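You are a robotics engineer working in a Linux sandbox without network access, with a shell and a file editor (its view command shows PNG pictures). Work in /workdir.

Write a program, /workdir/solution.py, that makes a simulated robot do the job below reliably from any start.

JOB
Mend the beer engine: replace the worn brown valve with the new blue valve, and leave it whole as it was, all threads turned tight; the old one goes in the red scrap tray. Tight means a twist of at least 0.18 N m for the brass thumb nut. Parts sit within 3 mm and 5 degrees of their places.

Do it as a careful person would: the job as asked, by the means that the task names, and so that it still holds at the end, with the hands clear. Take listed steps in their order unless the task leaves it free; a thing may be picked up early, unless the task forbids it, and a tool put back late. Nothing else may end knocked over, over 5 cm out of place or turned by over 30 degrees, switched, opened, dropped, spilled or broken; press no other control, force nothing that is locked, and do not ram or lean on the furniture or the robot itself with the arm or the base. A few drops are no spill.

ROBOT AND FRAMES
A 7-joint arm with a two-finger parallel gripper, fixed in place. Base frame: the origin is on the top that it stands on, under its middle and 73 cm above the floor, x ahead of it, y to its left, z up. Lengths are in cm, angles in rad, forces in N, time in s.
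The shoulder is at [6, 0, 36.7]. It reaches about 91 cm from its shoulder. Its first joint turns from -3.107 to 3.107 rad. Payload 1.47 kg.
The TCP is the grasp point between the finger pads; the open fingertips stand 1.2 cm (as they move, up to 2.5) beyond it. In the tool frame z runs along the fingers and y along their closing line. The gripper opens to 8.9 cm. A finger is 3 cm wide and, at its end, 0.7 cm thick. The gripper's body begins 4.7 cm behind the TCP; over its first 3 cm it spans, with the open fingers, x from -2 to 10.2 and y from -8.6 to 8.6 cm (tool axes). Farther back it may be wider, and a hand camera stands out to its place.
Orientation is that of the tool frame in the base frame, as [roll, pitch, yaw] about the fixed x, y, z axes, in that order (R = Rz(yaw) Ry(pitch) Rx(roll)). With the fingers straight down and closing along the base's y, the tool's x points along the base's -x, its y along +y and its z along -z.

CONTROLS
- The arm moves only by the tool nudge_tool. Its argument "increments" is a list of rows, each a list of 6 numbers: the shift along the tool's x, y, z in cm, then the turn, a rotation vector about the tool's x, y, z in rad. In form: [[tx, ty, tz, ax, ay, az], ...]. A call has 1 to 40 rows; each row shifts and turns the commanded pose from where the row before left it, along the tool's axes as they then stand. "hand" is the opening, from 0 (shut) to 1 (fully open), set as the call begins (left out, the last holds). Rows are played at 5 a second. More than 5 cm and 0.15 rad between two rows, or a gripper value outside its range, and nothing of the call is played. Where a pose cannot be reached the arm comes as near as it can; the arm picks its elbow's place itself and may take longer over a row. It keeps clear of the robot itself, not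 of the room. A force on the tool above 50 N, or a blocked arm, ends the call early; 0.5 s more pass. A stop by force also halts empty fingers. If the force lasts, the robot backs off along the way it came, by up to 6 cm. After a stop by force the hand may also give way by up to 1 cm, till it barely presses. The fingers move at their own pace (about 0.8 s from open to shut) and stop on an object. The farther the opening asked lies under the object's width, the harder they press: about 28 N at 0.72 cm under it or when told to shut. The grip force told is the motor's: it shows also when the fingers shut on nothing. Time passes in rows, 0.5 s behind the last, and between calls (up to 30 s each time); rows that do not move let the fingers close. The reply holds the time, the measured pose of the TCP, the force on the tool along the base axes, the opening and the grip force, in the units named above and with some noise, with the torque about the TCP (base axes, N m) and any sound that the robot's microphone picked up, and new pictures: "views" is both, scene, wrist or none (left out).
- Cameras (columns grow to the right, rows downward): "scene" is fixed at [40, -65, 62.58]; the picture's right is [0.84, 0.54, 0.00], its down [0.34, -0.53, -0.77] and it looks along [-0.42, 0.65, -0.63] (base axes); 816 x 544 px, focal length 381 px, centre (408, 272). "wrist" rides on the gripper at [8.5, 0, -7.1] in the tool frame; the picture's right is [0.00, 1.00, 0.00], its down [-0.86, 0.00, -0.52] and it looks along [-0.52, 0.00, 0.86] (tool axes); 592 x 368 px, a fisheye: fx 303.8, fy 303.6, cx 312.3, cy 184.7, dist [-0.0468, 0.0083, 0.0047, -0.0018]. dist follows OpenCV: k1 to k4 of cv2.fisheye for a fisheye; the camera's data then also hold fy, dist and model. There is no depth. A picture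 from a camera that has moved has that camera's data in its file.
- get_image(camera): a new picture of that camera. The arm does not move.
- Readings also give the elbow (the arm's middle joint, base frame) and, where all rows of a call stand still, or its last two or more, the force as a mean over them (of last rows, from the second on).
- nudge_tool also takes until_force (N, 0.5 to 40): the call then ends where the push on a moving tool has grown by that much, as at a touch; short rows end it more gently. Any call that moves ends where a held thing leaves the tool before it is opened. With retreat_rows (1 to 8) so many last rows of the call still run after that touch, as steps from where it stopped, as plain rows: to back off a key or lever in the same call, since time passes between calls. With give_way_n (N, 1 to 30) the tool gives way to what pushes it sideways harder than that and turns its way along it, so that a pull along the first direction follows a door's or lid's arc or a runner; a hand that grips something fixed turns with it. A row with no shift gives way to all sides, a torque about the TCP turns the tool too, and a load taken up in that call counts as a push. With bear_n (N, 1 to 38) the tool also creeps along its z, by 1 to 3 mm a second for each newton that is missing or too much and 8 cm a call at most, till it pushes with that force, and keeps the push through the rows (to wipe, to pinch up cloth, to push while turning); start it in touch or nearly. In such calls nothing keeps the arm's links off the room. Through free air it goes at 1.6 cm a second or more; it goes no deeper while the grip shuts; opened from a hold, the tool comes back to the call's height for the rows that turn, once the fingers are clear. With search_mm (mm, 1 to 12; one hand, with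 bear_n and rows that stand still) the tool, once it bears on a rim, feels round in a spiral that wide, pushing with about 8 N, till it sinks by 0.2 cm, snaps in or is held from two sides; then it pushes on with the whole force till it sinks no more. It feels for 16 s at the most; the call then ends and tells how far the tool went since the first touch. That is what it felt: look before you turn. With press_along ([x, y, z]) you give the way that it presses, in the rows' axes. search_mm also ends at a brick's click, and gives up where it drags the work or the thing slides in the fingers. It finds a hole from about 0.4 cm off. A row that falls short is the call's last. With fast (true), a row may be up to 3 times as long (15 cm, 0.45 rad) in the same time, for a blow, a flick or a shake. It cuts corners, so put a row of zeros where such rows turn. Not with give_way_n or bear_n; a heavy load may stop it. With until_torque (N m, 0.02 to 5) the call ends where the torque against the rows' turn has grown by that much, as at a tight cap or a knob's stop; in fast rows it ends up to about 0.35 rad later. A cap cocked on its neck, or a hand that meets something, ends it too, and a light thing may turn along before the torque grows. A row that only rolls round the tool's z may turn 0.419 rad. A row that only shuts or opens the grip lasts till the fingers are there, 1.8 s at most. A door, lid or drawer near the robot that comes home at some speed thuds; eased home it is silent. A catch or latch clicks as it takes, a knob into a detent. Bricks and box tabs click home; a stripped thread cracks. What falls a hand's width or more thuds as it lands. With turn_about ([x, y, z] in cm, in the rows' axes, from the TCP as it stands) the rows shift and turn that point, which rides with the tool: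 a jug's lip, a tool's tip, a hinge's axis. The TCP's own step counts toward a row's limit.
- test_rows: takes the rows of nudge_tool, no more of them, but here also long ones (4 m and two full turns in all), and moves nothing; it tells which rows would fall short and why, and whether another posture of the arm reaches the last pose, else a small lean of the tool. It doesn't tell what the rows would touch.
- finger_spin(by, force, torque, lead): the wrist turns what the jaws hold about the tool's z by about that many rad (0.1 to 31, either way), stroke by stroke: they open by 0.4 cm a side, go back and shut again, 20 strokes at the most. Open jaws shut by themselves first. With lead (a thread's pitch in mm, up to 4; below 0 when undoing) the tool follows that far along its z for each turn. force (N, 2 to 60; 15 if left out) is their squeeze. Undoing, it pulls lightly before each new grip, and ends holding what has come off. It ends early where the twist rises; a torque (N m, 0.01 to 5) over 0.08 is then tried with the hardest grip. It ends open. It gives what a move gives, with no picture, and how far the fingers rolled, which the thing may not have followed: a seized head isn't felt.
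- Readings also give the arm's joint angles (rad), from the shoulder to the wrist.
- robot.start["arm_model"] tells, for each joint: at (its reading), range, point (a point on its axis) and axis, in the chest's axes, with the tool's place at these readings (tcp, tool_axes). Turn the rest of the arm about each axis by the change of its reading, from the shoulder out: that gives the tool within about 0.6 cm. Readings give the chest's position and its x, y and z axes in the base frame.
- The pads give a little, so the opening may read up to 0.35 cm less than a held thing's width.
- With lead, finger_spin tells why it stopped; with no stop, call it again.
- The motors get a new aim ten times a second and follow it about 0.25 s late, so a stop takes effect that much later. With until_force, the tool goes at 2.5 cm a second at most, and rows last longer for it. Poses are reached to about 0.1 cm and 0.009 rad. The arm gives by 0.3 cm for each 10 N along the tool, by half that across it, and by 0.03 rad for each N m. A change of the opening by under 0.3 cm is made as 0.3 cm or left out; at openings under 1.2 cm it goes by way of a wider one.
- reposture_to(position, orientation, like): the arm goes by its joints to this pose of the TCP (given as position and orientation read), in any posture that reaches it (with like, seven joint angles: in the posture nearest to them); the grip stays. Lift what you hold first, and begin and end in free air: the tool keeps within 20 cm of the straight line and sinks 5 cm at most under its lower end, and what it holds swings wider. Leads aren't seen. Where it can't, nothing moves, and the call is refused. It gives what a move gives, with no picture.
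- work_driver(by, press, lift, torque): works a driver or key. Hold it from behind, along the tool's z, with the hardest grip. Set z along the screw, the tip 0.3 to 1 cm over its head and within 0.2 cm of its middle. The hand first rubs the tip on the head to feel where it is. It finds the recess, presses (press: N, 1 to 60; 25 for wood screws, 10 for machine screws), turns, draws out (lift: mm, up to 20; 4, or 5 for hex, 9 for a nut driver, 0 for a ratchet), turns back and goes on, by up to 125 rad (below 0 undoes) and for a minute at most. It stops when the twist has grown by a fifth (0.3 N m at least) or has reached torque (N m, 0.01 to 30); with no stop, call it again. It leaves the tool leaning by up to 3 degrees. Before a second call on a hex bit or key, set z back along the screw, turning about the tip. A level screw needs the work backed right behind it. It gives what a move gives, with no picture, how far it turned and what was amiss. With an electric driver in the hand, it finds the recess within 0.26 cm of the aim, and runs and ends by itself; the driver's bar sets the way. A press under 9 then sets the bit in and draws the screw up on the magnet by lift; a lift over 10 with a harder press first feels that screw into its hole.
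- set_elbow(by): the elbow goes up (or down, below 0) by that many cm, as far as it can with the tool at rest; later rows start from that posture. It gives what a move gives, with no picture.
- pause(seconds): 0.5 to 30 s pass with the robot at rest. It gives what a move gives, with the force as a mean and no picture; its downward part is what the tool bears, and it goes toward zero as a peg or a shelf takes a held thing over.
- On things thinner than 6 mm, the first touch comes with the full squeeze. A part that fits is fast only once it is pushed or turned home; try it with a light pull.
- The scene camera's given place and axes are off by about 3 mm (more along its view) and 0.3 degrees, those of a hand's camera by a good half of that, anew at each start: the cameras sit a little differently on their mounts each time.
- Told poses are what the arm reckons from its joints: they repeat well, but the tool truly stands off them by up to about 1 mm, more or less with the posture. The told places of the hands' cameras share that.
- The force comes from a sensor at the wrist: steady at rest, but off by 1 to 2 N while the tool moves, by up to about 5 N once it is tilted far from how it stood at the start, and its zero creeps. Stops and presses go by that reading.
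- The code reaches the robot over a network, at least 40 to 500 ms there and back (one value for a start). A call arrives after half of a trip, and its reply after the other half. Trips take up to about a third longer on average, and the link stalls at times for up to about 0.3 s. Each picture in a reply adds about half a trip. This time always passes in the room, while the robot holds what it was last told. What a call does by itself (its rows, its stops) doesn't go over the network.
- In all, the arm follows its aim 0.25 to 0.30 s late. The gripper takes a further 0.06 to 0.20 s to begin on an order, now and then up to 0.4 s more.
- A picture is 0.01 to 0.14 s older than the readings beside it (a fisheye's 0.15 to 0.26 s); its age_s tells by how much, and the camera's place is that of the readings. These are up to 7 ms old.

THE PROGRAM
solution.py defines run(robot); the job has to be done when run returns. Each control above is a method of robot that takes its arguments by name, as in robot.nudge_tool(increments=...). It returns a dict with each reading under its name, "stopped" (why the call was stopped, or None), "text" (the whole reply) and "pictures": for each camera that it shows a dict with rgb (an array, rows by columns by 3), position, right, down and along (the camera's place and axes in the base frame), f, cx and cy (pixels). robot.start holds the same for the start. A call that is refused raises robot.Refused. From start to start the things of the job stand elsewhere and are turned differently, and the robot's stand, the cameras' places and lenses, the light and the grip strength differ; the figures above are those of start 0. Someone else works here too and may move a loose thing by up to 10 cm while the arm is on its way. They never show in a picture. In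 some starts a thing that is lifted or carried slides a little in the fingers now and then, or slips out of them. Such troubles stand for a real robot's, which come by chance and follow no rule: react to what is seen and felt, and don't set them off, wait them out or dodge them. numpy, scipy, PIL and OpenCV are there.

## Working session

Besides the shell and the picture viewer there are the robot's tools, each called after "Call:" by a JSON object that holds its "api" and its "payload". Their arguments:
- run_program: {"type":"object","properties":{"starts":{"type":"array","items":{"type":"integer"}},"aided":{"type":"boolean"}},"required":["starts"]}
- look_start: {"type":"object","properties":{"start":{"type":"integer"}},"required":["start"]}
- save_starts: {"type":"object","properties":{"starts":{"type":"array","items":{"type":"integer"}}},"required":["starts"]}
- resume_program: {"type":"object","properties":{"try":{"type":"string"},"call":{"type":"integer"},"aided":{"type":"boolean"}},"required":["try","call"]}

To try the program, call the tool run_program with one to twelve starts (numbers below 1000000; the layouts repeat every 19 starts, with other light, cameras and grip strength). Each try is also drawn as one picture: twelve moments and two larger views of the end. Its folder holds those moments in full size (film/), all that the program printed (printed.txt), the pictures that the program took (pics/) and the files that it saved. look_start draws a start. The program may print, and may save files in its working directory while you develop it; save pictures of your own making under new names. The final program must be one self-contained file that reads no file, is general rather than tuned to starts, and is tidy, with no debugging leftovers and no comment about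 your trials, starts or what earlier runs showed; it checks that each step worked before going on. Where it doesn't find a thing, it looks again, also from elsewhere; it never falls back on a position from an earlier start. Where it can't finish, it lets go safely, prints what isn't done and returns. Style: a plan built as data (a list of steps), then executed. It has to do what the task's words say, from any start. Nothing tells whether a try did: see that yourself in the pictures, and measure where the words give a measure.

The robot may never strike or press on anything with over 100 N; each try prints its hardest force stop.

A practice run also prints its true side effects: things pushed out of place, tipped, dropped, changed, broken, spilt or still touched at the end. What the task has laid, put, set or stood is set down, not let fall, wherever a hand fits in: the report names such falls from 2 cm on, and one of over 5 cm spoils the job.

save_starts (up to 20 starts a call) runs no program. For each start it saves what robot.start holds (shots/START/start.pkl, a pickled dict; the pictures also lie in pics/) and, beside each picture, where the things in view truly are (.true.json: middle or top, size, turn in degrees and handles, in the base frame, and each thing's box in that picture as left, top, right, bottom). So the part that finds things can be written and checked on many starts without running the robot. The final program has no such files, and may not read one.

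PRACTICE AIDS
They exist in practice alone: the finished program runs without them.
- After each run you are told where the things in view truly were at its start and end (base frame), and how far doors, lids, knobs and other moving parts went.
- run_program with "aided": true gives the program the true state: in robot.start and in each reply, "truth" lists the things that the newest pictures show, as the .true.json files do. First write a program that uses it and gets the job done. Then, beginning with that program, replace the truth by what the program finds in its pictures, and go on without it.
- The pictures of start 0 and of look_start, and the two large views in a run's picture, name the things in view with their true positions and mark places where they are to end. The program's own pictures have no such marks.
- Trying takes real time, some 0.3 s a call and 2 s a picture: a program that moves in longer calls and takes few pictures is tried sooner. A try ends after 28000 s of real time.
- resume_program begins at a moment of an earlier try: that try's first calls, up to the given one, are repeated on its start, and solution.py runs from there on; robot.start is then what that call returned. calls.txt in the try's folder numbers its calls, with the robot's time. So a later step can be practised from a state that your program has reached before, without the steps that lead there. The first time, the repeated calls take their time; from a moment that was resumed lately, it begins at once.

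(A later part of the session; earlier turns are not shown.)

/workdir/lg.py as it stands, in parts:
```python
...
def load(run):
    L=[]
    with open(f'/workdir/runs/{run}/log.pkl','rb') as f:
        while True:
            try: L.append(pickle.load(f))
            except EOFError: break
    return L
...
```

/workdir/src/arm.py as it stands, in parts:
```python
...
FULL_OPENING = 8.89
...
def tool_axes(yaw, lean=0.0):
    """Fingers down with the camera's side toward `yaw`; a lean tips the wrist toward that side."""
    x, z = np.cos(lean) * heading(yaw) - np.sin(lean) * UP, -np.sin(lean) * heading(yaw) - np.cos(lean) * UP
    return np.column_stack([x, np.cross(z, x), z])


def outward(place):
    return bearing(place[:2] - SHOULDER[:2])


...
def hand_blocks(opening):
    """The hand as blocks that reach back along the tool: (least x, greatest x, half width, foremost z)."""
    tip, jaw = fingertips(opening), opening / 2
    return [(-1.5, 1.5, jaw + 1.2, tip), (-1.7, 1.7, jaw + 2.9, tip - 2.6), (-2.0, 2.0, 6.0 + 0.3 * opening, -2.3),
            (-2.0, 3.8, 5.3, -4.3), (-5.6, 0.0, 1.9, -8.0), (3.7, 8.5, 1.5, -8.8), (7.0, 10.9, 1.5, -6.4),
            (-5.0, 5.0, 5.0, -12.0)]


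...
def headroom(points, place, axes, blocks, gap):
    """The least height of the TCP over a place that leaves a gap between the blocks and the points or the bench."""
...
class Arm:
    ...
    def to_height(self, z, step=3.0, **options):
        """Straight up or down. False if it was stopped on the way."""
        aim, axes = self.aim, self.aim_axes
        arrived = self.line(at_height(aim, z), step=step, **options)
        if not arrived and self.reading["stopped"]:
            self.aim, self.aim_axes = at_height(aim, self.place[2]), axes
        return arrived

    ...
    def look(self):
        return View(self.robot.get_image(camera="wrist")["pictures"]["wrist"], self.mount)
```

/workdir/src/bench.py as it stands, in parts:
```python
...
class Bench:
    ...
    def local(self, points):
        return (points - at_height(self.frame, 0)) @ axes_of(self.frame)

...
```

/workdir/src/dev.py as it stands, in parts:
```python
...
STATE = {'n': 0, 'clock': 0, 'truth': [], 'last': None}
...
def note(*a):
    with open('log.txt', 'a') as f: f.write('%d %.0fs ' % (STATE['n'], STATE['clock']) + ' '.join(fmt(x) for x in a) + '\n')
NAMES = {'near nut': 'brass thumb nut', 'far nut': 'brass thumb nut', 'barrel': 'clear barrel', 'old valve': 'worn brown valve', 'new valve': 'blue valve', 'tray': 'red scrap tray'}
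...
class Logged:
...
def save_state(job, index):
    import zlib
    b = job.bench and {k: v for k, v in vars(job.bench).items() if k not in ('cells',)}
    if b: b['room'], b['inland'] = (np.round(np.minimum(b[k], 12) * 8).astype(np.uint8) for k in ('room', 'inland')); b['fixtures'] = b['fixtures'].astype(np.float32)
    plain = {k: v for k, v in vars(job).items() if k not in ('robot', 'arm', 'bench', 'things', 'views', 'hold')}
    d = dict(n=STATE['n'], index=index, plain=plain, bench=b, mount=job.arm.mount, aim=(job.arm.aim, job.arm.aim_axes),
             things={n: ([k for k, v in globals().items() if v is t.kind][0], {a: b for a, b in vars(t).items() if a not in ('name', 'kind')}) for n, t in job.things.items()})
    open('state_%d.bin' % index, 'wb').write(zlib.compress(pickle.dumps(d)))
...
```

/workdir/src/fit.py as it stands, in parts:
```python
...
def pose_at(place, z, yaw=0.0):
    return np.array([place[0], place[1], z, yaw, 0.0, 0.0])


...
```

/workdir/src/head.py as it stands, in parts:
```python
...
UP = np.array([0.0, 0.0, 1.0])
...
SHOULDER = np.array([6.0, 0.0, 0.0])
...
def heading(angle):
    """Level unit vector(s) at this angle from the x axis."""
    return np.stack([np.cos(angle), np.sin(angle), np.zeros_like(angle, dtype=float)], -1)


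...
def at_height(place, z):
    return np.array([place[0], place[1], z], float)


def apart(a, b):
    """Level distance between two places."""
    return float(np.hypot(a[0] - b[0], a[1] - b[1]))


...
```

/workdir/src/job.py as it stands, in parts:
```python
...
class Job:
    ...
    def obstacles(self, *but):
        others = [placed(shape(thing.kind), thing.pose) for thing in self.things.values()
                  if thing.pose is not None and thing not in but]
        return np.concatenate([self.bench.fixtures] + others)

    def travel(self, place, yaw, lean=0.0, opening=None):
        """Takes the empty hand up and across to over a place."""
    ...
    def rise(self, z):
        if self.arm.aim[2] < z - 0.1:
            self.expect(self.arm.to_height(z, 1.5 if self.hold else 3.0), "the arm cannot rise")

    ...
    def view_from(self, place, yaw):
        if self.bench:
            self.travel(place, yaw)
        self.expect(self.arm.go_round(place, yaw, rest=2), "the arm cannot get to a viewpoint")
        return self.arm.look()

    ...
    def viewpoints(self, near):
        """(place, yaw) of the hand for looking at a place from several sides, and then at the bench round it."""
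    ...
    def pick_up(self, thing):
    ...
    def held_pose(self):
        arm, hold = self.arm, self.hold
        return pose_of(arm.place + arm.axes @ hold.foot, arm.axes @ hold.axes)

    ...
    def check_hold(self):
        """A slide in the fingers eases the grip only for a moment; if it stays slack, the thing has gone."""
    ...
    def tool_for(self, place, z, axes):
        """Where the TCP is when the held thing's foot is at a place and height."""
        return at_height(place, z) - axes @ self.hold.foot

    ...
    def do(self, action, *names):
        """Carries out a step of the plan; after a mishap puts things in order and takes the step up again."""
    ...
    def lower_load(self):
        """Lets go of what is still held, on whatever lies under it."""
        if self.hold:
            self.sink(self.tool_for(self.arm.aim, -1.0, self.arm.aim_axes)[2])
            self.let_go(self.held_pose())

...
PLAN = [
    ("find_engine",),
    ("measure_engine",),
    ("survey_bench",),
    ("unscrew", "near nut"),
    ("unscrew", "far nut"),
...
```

```bash
cd /workdir && sed -n 30,72p src/job.py; cat build.py sub.py rep.py lg.py dv.py mont.py; ls runs | tail -5; nproc; free -g
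```

```text
@dataclass
class Hold:
    """A thing in the hand."""
    thing: Thing
    foot: np.ndarray            # in the tool's axes
    lean: float                 # of the tool when the thing is upright
    seen: np.ndarray = None     # where the picture put the foot when it was last known

    @property
    def axes(self):
        return tool_axes(0.0, self.lean).T

    @property
    def block(self):
        """The block that it fills, with a margin beyond it for sliding."""
        x, y, z = (shape(self.thing.kind) @ self.axes.T + self.foot).T
        return x.min(), x.max(), np.abs(y).max(), z.max() + 1.0


class Job:
    def __init__(self, robot):
        self.robot, self.arm = robot, Arm(robot)
        self.frame = self.bench = self.hold = None
        self.views, self.things, self.homes = [], {}, {}
        self.rebuilding = False

    # ---- getting about

    def obstacles(self, *but):
        others = [placed(shape(thing.kind), thing.pose) for thing in self.things.values()
                  if thing.pose is not None and thing not in but]
        return np.concatenate([self.bench.fixtures] + others)

    def travel(self, place, yaw, lean=0.0, opening=None):
        """Takes the empty hand up and across to over a place."""
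        arm, points = self.arm, self.obstacles()
        blocks = hand_blocks(max(arm.width, opening or 0))
        path = path_through([arm.station(), arm.station(place, yaw, lean)], 1.0)
        z = max(place[2], 19.0, *(headroom(points, *pose, blocks, 1.4) for pose in path))
        self.rise(z)
        arm.straighten_elbow()
        options = {} if opening is None else {"hand": opening / FULL_OPENING}
import sys,re,base64,zlib,pickle
dev='final' not in sys.argv
parts=['head']+(['dev'] if dev else [])+open('/workdir/src/ORDER').read().split()
s=''.join(open(f'/workdir/src/{p}.py').read() for p in parts)
if not dev: s=''.join(l for l in s.splitlines(True) if not l.rstrip().endswith('#D'))
if 'resume' in sys.argv:
    raw=open(f'/workdir/runs/{sys.argv[2]}/state_{sys.argv[3]}.bin','rb').read()
    s=s.replace('RESUME = None','RESUME = %r'%base64.b64encode(raw).decode()); print('call',pickle.loads(zlib.decompress(raw))['n'])
s=re.sub(r'\n{4,}','\n\n\n',s)
compile(s,'s','exec'); open('/workdir/solution.py','w').write(s); print(len(s.splitlines()),'lines')
def sub(f,a,b):
    f='/workdir/src/'+f+'.py'; s=open(f).read(); assert s.count(a)==1,(f,s.count(a),a); open(f,'w').write(s.replace(a,b))
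def between(f,a,b,new):
    "replace from the start of a up to (not including) b"
    f='/workdir/src/'+f+'.py'; s=open(f).read(); assert s.count(a)==1,(f,s.count(a),a); i=s.index(a); j=s.index(b,i+len(a)) if b else len(s); open(f,'w').write(s[:i]+new+s[j:])
import sys,glob,re
# rep.py RUN pattern
for d in sorted(glob.glob(f'/workdir/runs/{sys.argv[1]}_start*'),key=lambda d:int(d.split('start')[-1])):
    try: L=open(d+'/log.txt').read().splitlines()
    except FileNotFoundError: continue
    out=[l[:int(sys.argv[3]) if len(sys.argv)>3 else 150] for l in L if re.search(sys.argv[2],l)]
    if out: print('--',d.split('start')[-1]); print('\n'.join(out))
import sys,pickle,numpy as np
def load(run):
    L=[]
    with open(f'/workdir/runs/{run}/log.pkl','rb') as f:
        while True:
            try: L.append(pickle.load(f))
            except EOFError: break
    return L
if __name__=='__main__':
    L=load(sys.argv[1]); a,b=int(sys.argv[2]),int(sys.argv[3]); nm=sys.argv[4] if len(sys.argv)>4 else None
    for d in L:
        if a<=d['n']<=b:
            name,k=d['call']; inc=np.array(k.get('increments',[[0]*6]))
            o={x:(round(y,2) if isinstance(y,float) else y) for x,y in k.items() if x!='increments'}
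            print(d['n'],name[:5],len(inc),np.round(inc.sum(0),2).tolist(),o,'->',d.get('clock'),d.get('position'),np.round(d.get('orientation',[0]),3).tolist(),'F',d.get('wrist_force'),d.get('mean force',''),'T',d.get('ft_torque'),'w',d.get('width'),d.get('grasp_force'),(d.get('stopped') or '')[:60])
            if nm=='text': print(d['text'])
            elif nm: print('    ',[(t['centre'],t.get('tilt')) for t in d.get('truth',[]) if nm in t['name']])
"dev helpers"
import pickle,glob,json,numpy as np,cv2
def shot(i):
    s=pickle.load(open(f'/workdir/shots/{i}/start.pkl','rb')); T=[]
    for c in ('scene','wrist'):
        t=json.load(open(f'/workdir/shots/{i}/pics/000_{c}.true.json')); T+=t if isinstance(t,list) else t.get('things',t)
    return s,T
def survey(s):
    L=pickle.load(open(glob.glob(f'/workdir/runs/01[123]_start{s}/log.pkl')[0],'rb'))
    R=[r for r in L if 'wrist' in r['pictures']]
    return R,[t for r in L for t in r['truth']]
def th(T,n): 
    x=[t for t in T if t['name']==n]
    return x[0] if x else None
def grid(ims,cols,out):
    h=max(i.shape[0] for i in ims); w=max(i.shape[1] for i in ims)
    ims=[np.pad(i,((0,h-i.shape[0]),(0,w-i.shape[1]),(0,0))) for i in ims]
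    while len(ims)%cols: ims.append(np.zeros_like(ims[0]))
    cv2.imwrite(out,np.vstack([np.hstack(ims[r:r+cols]) for r in range(0,len(ims),cols)]))
def load(*parts):
    g={}
    exec(compile('\n'.join(open(f'/workdir/src/{p}.py').read() for p in parts),'sol','exec'),g); 
    return type('M',(),{k:(staticmethod(v) if callable(v) and not isinstance(v,type) else v) for k,v in g.items() if not k.startswith('__')})
import sys,cv2,numpy as np
# mont.py out cols scale [crop x0,y0,x1,y1] files
out,cols,sc=sys.argv[1],int(sys.argv[2]),float(sys.argv[3]); fs=sys.argv[4:]
crop=None
if ',' in fs[0]: crop=[int(v) for v in fs[0].split(',')]; fs=fs[1:]
ims=[]
for f in fs:
    im=cv2.imread(f)
    if crop: im=im[crop[1]:crop[3],crop[0]:crop[2]]
    im=cv2.resize(im,None,fx=sc,fy=sc,interpolation=cv2.INTER_CUBIC if sc>=1 else cv2.INTER_AREA)
    if ims: im=cv2.resize(im,(ims[0].shape[1],ims[0].shape[0]))
    cv2.putText(im,f.split('/')[-1][:-4],(4,14),0,0.5,(0,255,255),1)
    ims.append(im)
while len(ims)%cols: ims.append(np.zeros_like(ims[0]))
cv2.imwrite(out,np.vstack([np.hstack(ims[r:r+cols]) for r in range(0,len(ims),cols)]))
027_start3
027_start4
027_start7
027_start8
027_start9
2
               total        used        free      shared  buff/cache   available
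Mem:               3           0           3           0           0           3
Swap:              0           0           0
```

```bash
cd /workdir && python3 rep.py 027 'TROUBLE|search|seek (near|far|top|piston|barrel|old)' 200; ls runs/027_start4/pics | grep -E '^(11[0-9]|12[0-9]|44|45)' | grep png; python3 mont.py tmp/m.png 3 1.0 runs/027_start4/pics/{114,118,122,448,451,454}_wrist.png
```

```text
-- 3
184 349s TROUBLE the top plate slipped out of the fingers
197 368s search top plate [24.33 -34.95 15.17 -1.57 -0.004 0.001] T(-0.03 0.05 z10.2 t0 y91.0)
219 412s seek top plate [28.93 -22.65 0.00 -0.09 0.00 0.00] 0.42
219 412s TROUBLE the top plate is not to be seen standing on the bench
231 433s search top plate [24.33 -34.95 15.17 -1.57 -0.004 0.001] T(-0.03 0.05 z10.2 t0 y91.0)
253 477s seek top plate [28.89 -22.67 0.00 -0.07 0.00 0.00] 0.42
253 477s TROUBLE the top plate is not to be seen standing on the bench
-- 4
84 158s TROUBLE the near nut slipped out of the fingers
98 180s search near nut [39.21 -2.81 6.06 1.49 -0.002 0.001] T(-1.11 0.51 z-0.3 t90 y-174.0)
123 223s seek near nut [38.19 -1.93 0.00 0.00 0.00 0.00] 0.54
395 632s TROUBLE the barrel slipped out of the fingers
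407 649s search barrel [35.12 5.76 6.40 -0.001 0.002 -0.005] T(5.78 -11.06 z-1.1 t90 y-14.0)
432 698s seek barrel [36.81 6.35 0.00 0.00 0.00 0.00] 0.50
432 698s TROUBLE the barrel is not to be seen standing on the bench
446 719s search barrel [35.12 5.76 6.40 -0.001 0.002 -0.005] T(5.78 -11.06 z-1.1 t90 y-14.0)
471 768s seek barrel [36.67 7.01 0.00 0.00 0.00 0.00] 0.44
471 768s TROUBLE the barrel is not to be seen standing on the bench
-- 9
83 178s TROUBLE the arm cannot get across
86 182s TROUBLE the arm cannot get across
89 186s TROUBLE the arm cannot get across
-- 15
290 490s TROUBLE the old valve slipped out of the fingers
303 509s search old valve [16.64 -35.73 3.64 -1.33 -0.000 0.002] T(-1.84 1.43 z0.0 t0 y-88.0)
303 509s seek old valve [14.82 -34.30 0.00 0.00 0.00 0.00] 0.92
-- 19
231 404s TROUBLE the piston slipped out of the fingers
245 424s search piston [5.69 -34.90 7.93 -1.57 -0.004 -0.004] T(-0.09 -0.20 z2.9 t0 y-93.0)
270 476s seek piston [6.77 -35.24 0.00 0.00 0.00 0.00] 0.60
313 538s TROUBLE the fingers cannot get round the barrel
352 589s TROUBLE the fingers cannot get round the barrel
386 635s TROUBLE the fingers cannot get round the barrel
114_wrist.png
118_wrist.png
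122_wrist.png
126_wrist.png
443_wrist.png
444_scene.png
448_wrist.png
451_wrist.png
454_wrist.png
458_wrist.png
```

View /workdir/tmp/m.png

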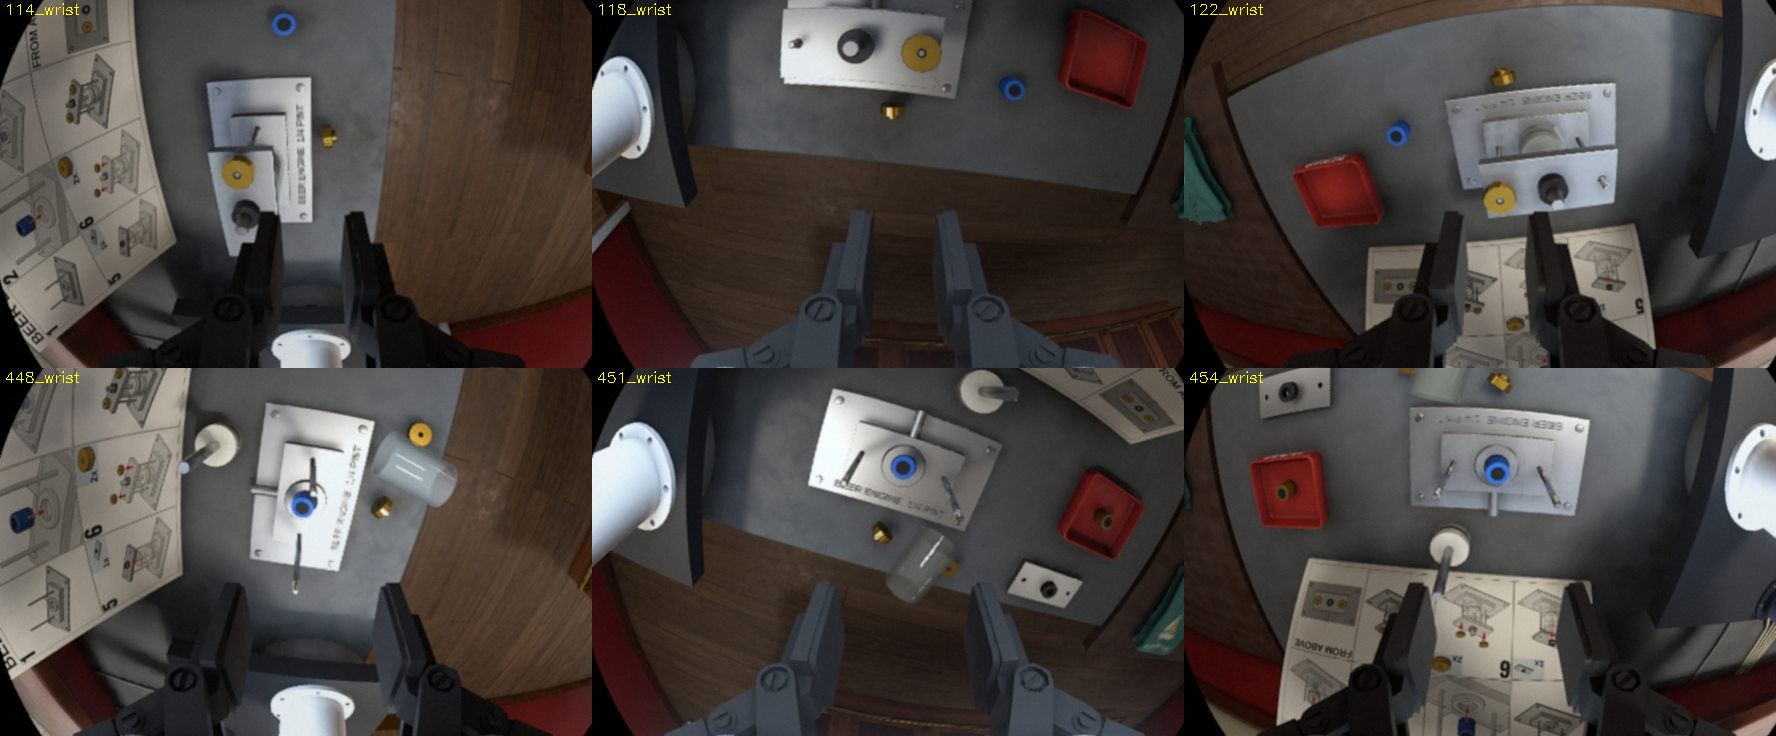

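```bash
cd /workdir && python3 - <<'E'
import lg,json
L=lg.load('027_start4')
for d in L:
    if d['n'] in (407,):
        for t in d['truth']: print(t)
        print(d['text'][:600])
print(open('runs/027_start4/pics/448_wrist.json').read()[:900])
import os
print([f for f in os.listdir('runs/027_start4') if not f.startswith('state')])
print([ (d['n']) for d in L if d['call'][0]=='get_image'][:200])
print(sorted(f[:3] for f in os.listdir('runs/027_start4/pics') if f.endswith('wrist.png')))
E
cat t8.py | head -50
```

```text
{'name': 'blue valve', 'centre': [34.9, 5.8, 3.4], 'size': [2.4, 2.4, 2.4], 'yaw': 1.0, 'tilt': 9, 'foot_top_z': [1.9, 4.8]}
{'name': 'clear barrel', 'centre': [40.9, -5.3, 2.8], 'size': [5.6, 5.6, 8.0], 'yaw': -14.0, 'tilt': 90, 'foot_top_z': [-1.1, 6.8]}
{'name': 'piston', 'centre': [40.0, 16.3, 5.8], 'size': [4.7, 4.7, 11.5], 'yaw': 1.0, 'tilt': 0, 'foot_top_z': [0.0, 11.5]}
{'name': 'top plate', 'centre': [60.9, -4.1, 1.2], 'size': [12.0, 5.6, 2.4], 'yaw': 0.0, 'tilt': 0, 'foot_top_z': [0.0, 2.4]}
{'name': 'brass thumb nut', 'centre': [35.2, -3.4, 1.4], 'size': [2.8, 2.8, 1.5], 'yaw': 148.0, 'tilt': 90, 'foot_top_z': [0.0, 2.8]}
{'name': 'brass thumb nut', 'centre': [44.9, -5.5, 0.8], 'size': [2.8, 2.8, 1.5], 'yaw': 70.0, 'tilt': 0, 'foot_top_z': [0.0, 1.5]}
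{'name': 'worn brown valve', 'centre': [63.1, 9.1, 1.6], 'size': [2.4, 2.4, 2.4], 'yaw': -11.0, 'tilt': 0, 'foot_top_z': [0.4, 2.8]}
{'name': 'scrap tray', 'top': [63.0, 9.2, 0.4], 'size': [11.4, 9.4], 'yaw': 0.0}
{'name': 'leaflet', 'centre': [41.8, 30.6, 13.3], 'size': [42.0, 19.3, 26.5], 'yaw': -1.0, 'tilt': 0, 'foot_top_z': [0.0, 26.5]}
{'name': 'red scrap tray', 'centre': [63.0, 9.2, 1.4], 'size': [12.0, 10.0, 2.8], 'yaw': 0.0, 'tilt': 0, 'foot_top_z': [0.0, 2.8]}
taken
{"position": [47.46, 7.17, 34.04], "right": [0.1668, -0.986, 0.0018], "down": [-0.8452, -0.142, 0.5152], "along": [-0.5077, -0.0875, -0.8571], "f": 303.8, "cx": 312.3, "cy": 184.7, "fy": 303.6, "dist": [-0.0468, 0.0083, 0.0047, -0.0018], "model": "fisheye", "age_s": 0.22}
['log.txt', 'film', 'calls.txt', 'solution.py', 'printed.txt', 'pics', 'log.pkl', 'film.png']
[2, 4, 7, 9, 11, 13, 15, 17, 20, 22, 24, 26, 31, 35, 80, 85, 86, 91, 95, 98, 102, 105, 109, 113, 116, 119, 123, 129, 133, 178, 184, 195, 199, 204, 210, 224, 232, 239, 245, 256, 264, 271, 278, 286, 292, 297, 304, 311, 320, 329, 337, 344, 349, 370, 380, 384, 391, 396, 397, 401, 404, 407, 411, 414, 418, 422, 425, 428, 432, 433, 434, 438, 442, 446, 450, 453, 457, 461, 464, 467, 471, 472, 473]
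['000', '002', '005', '008', '011', '013', '016', '018', '021', '024', '027', '029', '032', '038', '043', '101', '107', '114', '118', '122', '126', '130', '135', '139', '142', '146', '150', '157', '161', '212', '219', '230', '235', '240', '247', '261', '270', '277', '284', '295', '304', '311', '319', '327', '333', '339', '346', '353', '363', '372', '381', '388', '393', '415', '426', '430', '437', '443', '448', '451', '454', '458', '461', '466', '470', '473', '476', '480', '481', '486', '490', '494', '498', '501', '506', '510', '513', '516', '520', '521']
from dv import *
import time,os,sys
os.chdir('/workdir/tmp')
M=load('head','dev','parts','view','fit','bench','arm','job')
np.set_printoptions(precision=1,suppress=True,linewidth=200)
from scipy.spatial.transform import Rotation
class R0: start=shot(0)[0]
def make(s):
    R,T=survey(s); t=th(T,'top plate'); e=M.heading(np.radians(t['yaw']))*4.6; c=np.array(t['centre'])
    J=M.Job(R0); J.set_frame(c+e,c-e); fr=J.frame
    V=[M.View(r['pictures']['wrist']) for r in R[0:6]]
    J.bench=B=M.Bench(fr,V)
    J.things={name: M.Thing(name, kind, M.pose_at(J.homes.get(name, fr), kind.home, fr[3])) for name, kind in (("near nut", M.NUT), ("far nut", M.NUT), ("top plate", M.PLATE), ("piston", M.PISTON),("barrel", M.BARREL), ("old valve", M.OLD_VALVE))}
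    for n,k,tn in (('new valve',M.NEW_VALVE,'blue valve'),('tray',M.TRAY,'red scrap tray')):
        x=th(T,tn); J.things[n]=M.Thing(n,k,M.pose_at(x['centre'],0,np.radians(x['yaw'])))
    return J,V
def put(J,place,yaw,lean,w):
    a=J.arm; a.aim,a.aim_axes=place,M.tool_axes(yaw,lean)
    a.reading=dict(position=place,orientation=Rotation.from_matrix(a.aim_axes).as_euler('xyz'),width=w,grasp_force=20,**{'joint angles':[0]*6+[-M.wrap(yaw-M.outward(place))]})
if __name__=='__main__':
  ims=[]
  for s in map(int,sys.argv[1:]):
    J,V=make(s); B=J.bench; fr=J.frame; paths=[]
    def follow(path,rest=0,**k):
        paths[-1]+=path; J.arm.aim,J.arm.aim_axes=path[-1]; return True
    J.arm.follow=follow
    def go(x,frm,yaw0,to,z,yaw1,l0=0,l1=0):
        p=M.grip_place(x.kind,frm,yaw0,l0); put(J,p,yaw0,l0,x.kind.width)
        J.hold=M.Hold(x,(frm[:3]-p)@J.arm.aim_axes,l0); x.pose=None
        if to is None: to=J.choose_parking(x,l0); yaw1=to[3]
        paths.append([(p,0)]); t0=time.time()
        J.carry(J.tool_for(to,z,M.tool_axes(yaw1,l1)),yaw1,l1); x.pose=to
        print(s,x.name,'%.1fs'%(time.time()-t0),np.array([q[2] for q,_ in paths[-1][::2]])-J.hold.foot[2])
    for n in M.STACK:
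        x=J.things[n]; go(x,M.pose_at(x.pose,x.kind.free),fr[3],None,2,0)
    x=J.things['old valve']; x.pose=None; to,l=J.choose_tray_spot(); go(x,M.pose_at(fr,3.6),fr[3]+.24,to,2.4,to[3],0,l)
    x=J.things['new valve']; y,l=J.choose_grip(x)
    if l: go(x,x.pose,y,None,2,0,l,l); y,l=J.choose_grip(x)
    go(x,x.pose,y,M.pose_at(fr,2),4.4,fr[3]+.24)
    x=J.things['barrel']; go(x,x.pose,J.choose_grip(x)[0],M.pose_at(fr,2.2),5.9,fr[3])
    im=(V[0].colours(M.placed(B.cells,fr))[...,::-1]**0.8*255).astype(np.uint8)
    im=cv2.resize(np.ascontiguousarray(np.rot90(im)),None,fx=2.5,fy=2.5)
    def px(p): q=B.local(p); return (int((q[0]+45)/.33*2.5),int((45-q[1])/.33*2.5))
    for k,P in enumerate(paths):
        for p,_ in P: cv2.circle(im,px(p),1,[(0,255,255),(0,200,255),(0,0,0),(255,0,255),(255,255,255),(0,0,255),(255,0,0),(0,255,0),(0,255,0)][k],-1)
    im=im[200:480,150:650].copy(); cv2.putText(im,str(s),(2,12),0,0.45,(0,255,255)); ims.append(im)
  grid(ims,3,'/workdir/tmp/a.png')
```

```bash
cd /workdir
mkdir -p exp && python3 - <<'E'
s=open('build.py').read()
s=s.replace("s=re.sub(r'\\n{4,}'","if 'tail' in sys.argv: s+='\\n'+open(sys.argv[sys.argv.index('tail')+1]).read()\ns=re.sub(r'\\n{4,}'")
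open('build.py','w').write(s)
E
cat > exp/drop.py <<'E'
def run(robot):
    raw = robot; robot = Logged(robot); job = Job(robot); arm = job.arm
    rng = np.random.default_rng(int(abs(raw.start['position'][0]) * 1000) + 1)
    data = []
    class Dropped(Exception): pass
    follow = arm.follow; armed = [False]
    carry = job.carry
    def my_follow(path, rest=0, **k):
        if armed[0] and len(path) > 4 and not k:
            armed[0] = False
            n = int(rng.integers(2, len(path) - 1))
            follow(path[:n]); job.check_hold(); th = job.hold.thing
            th.last = job.held_pose(); job.hold = None
            follow(path[n:n + 3], hand=min((arm.width + 0.8) / FULL_OPENING, 1)); follow([], 5)
            note('DROP', th.name, n, len(path), th.last, job.bench.local(th.last[:3]))
            raise Dropped(th)
        return follow(path, rest, **k)
    def my_carry(*a, **k):
        armed[0] = True
        try: return carry(*a, **k)
        finally: armed[0] = False
    arm.follow = my_follow; job.carry = my_carry
    def record(th):
        views = [job.view_from(*v) for v in list(job.viewpoints(th.last))[:3]]
        ts = [t for t in STATE['truth'] if t['name'] == NAMES.get(th.name, th.name)]
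        others = [o for o in job.things.values() if o is not th and o.kind is th.kind and o.pose is not None]
        if others and len(ts) > 1: ts = [max(ts, key=lambda t: apart(t['centre'], others[0].pose))]
        t = ts[0] if ts else None
        note('LANDED', th.name, t and (job.bench.local(np.array(t['centre'])), t.get('tilt'), 'from last %.1f' % apart(t['centre'], th.last)))
        near = []
        if t and t['centre'][2] > 0:
            c = np.array(t['centre'])
            th.pose = pose_at(c, max(c[2] - th.kind.height / 2, 0))
            if 22 < apart(c, SHOULDER) < 66:
                for sw in (1.57, 0.0, -1.57):
                    yaw = outward(c) + sw
                    z = max(c[2] + 8, headroom(job.obstacles(), c, tool_axes(yaw), hand_blocks(arm.width), 2.0))
                    job.travel(at_height(c, z), yaw)
                    arm.to_height(z, rest=2); near.append(arm.look())
        else:
            th.pose = pose_at([-60, -60], 0)
        data.append(dict(name=th.name, last=th.last, truth=t, views=[v.picture for v in views], near=[v.picture for v in near],
                         things={n: x.pose for n, x in job.things.items()}, all=STATE['truth']))
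        for d in data[-1]['views'] + data[-1]['near']:
            if not isinstance(d['rgb'], bytes): d['rgb'] = cv2.imencode('.png', d['rgb'])[1].tobytes()
        pickle.dump(dict(data=data, mount=arm.mount), open('drops.pkl', 'wb'))
    for step in PLAN[:3]: job.do(*step)
    save_state(job, 3)
    job.rebuilding = False
    def valve(name):
        job.pick_up(job.things[name]); job.carry(job.tool_for(job.things['tray'].pose if name == 'old valve' else job.frame, 4.4, tool_axes(job.frame[3])), job.frame[3])
    for f, name in [(job.unscrew, 'near nut'), (job.unscrew, 'far nut'), (job.remove, 'top plate'), (job.remove, 'piston'), (job.remove, 'barrel'), (valve, 'old valve'), (valve, 'new valve')]:
        try:
            try: f(name)
            except Dropped as d: record(d.args[0])
            except Trouble as t:
                note('TROUBLE', name, t)
                if 'slipped' in str(t): note('REAL'); record(job.things[name])
                elif job.hold: job.lower_load()
                else: job.rise(20)
        except Trouble as t:
            note('TROUBLE2', t)
    arm.follow = follow
    job.rise(25)
    az = outward(job.frame); k = 0
    job.travel(SHOULDER + 40 * heading(az) + 25 * UP, az)
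    for reach in (28, 36, 44, 52, 60):
        for swing in (0, 0.8, 1.57, 2.3, -1.57):
            out = []
            for a, b in ((0.65, -1.1), (-1.1, 0.65)):
                rows, place, axes = [], arm.aim, arm.aim_axes
                for z, lean, sw in ((19, 0, swing / 2), (19, 0, swing), (19, a, swing), (2, a, swing), (10, a, swing), (10, b, swing), (3, b, swing)):
                    p, ax = SHOULDER + reach * heading(az) + z * UP, tool_axes(az + sw, lean)
                    rows.append([*(axes.T @ (p - place)), *Rotation.from_matrix(axes.T @ ax).as_rotvec()]); place, axes = p, ax
                r = raw.test_rows(increments=np.round(rows, 3).tolist())
                out.append(r['text'].replace('\n', ' | ')[:260])
                if not k: note('KEYS', list(r)); k = 1
            note('TEST', reach, swing, *out)
E
python3 build.py tail exp/drop.py
```

```text
1690 lines
```

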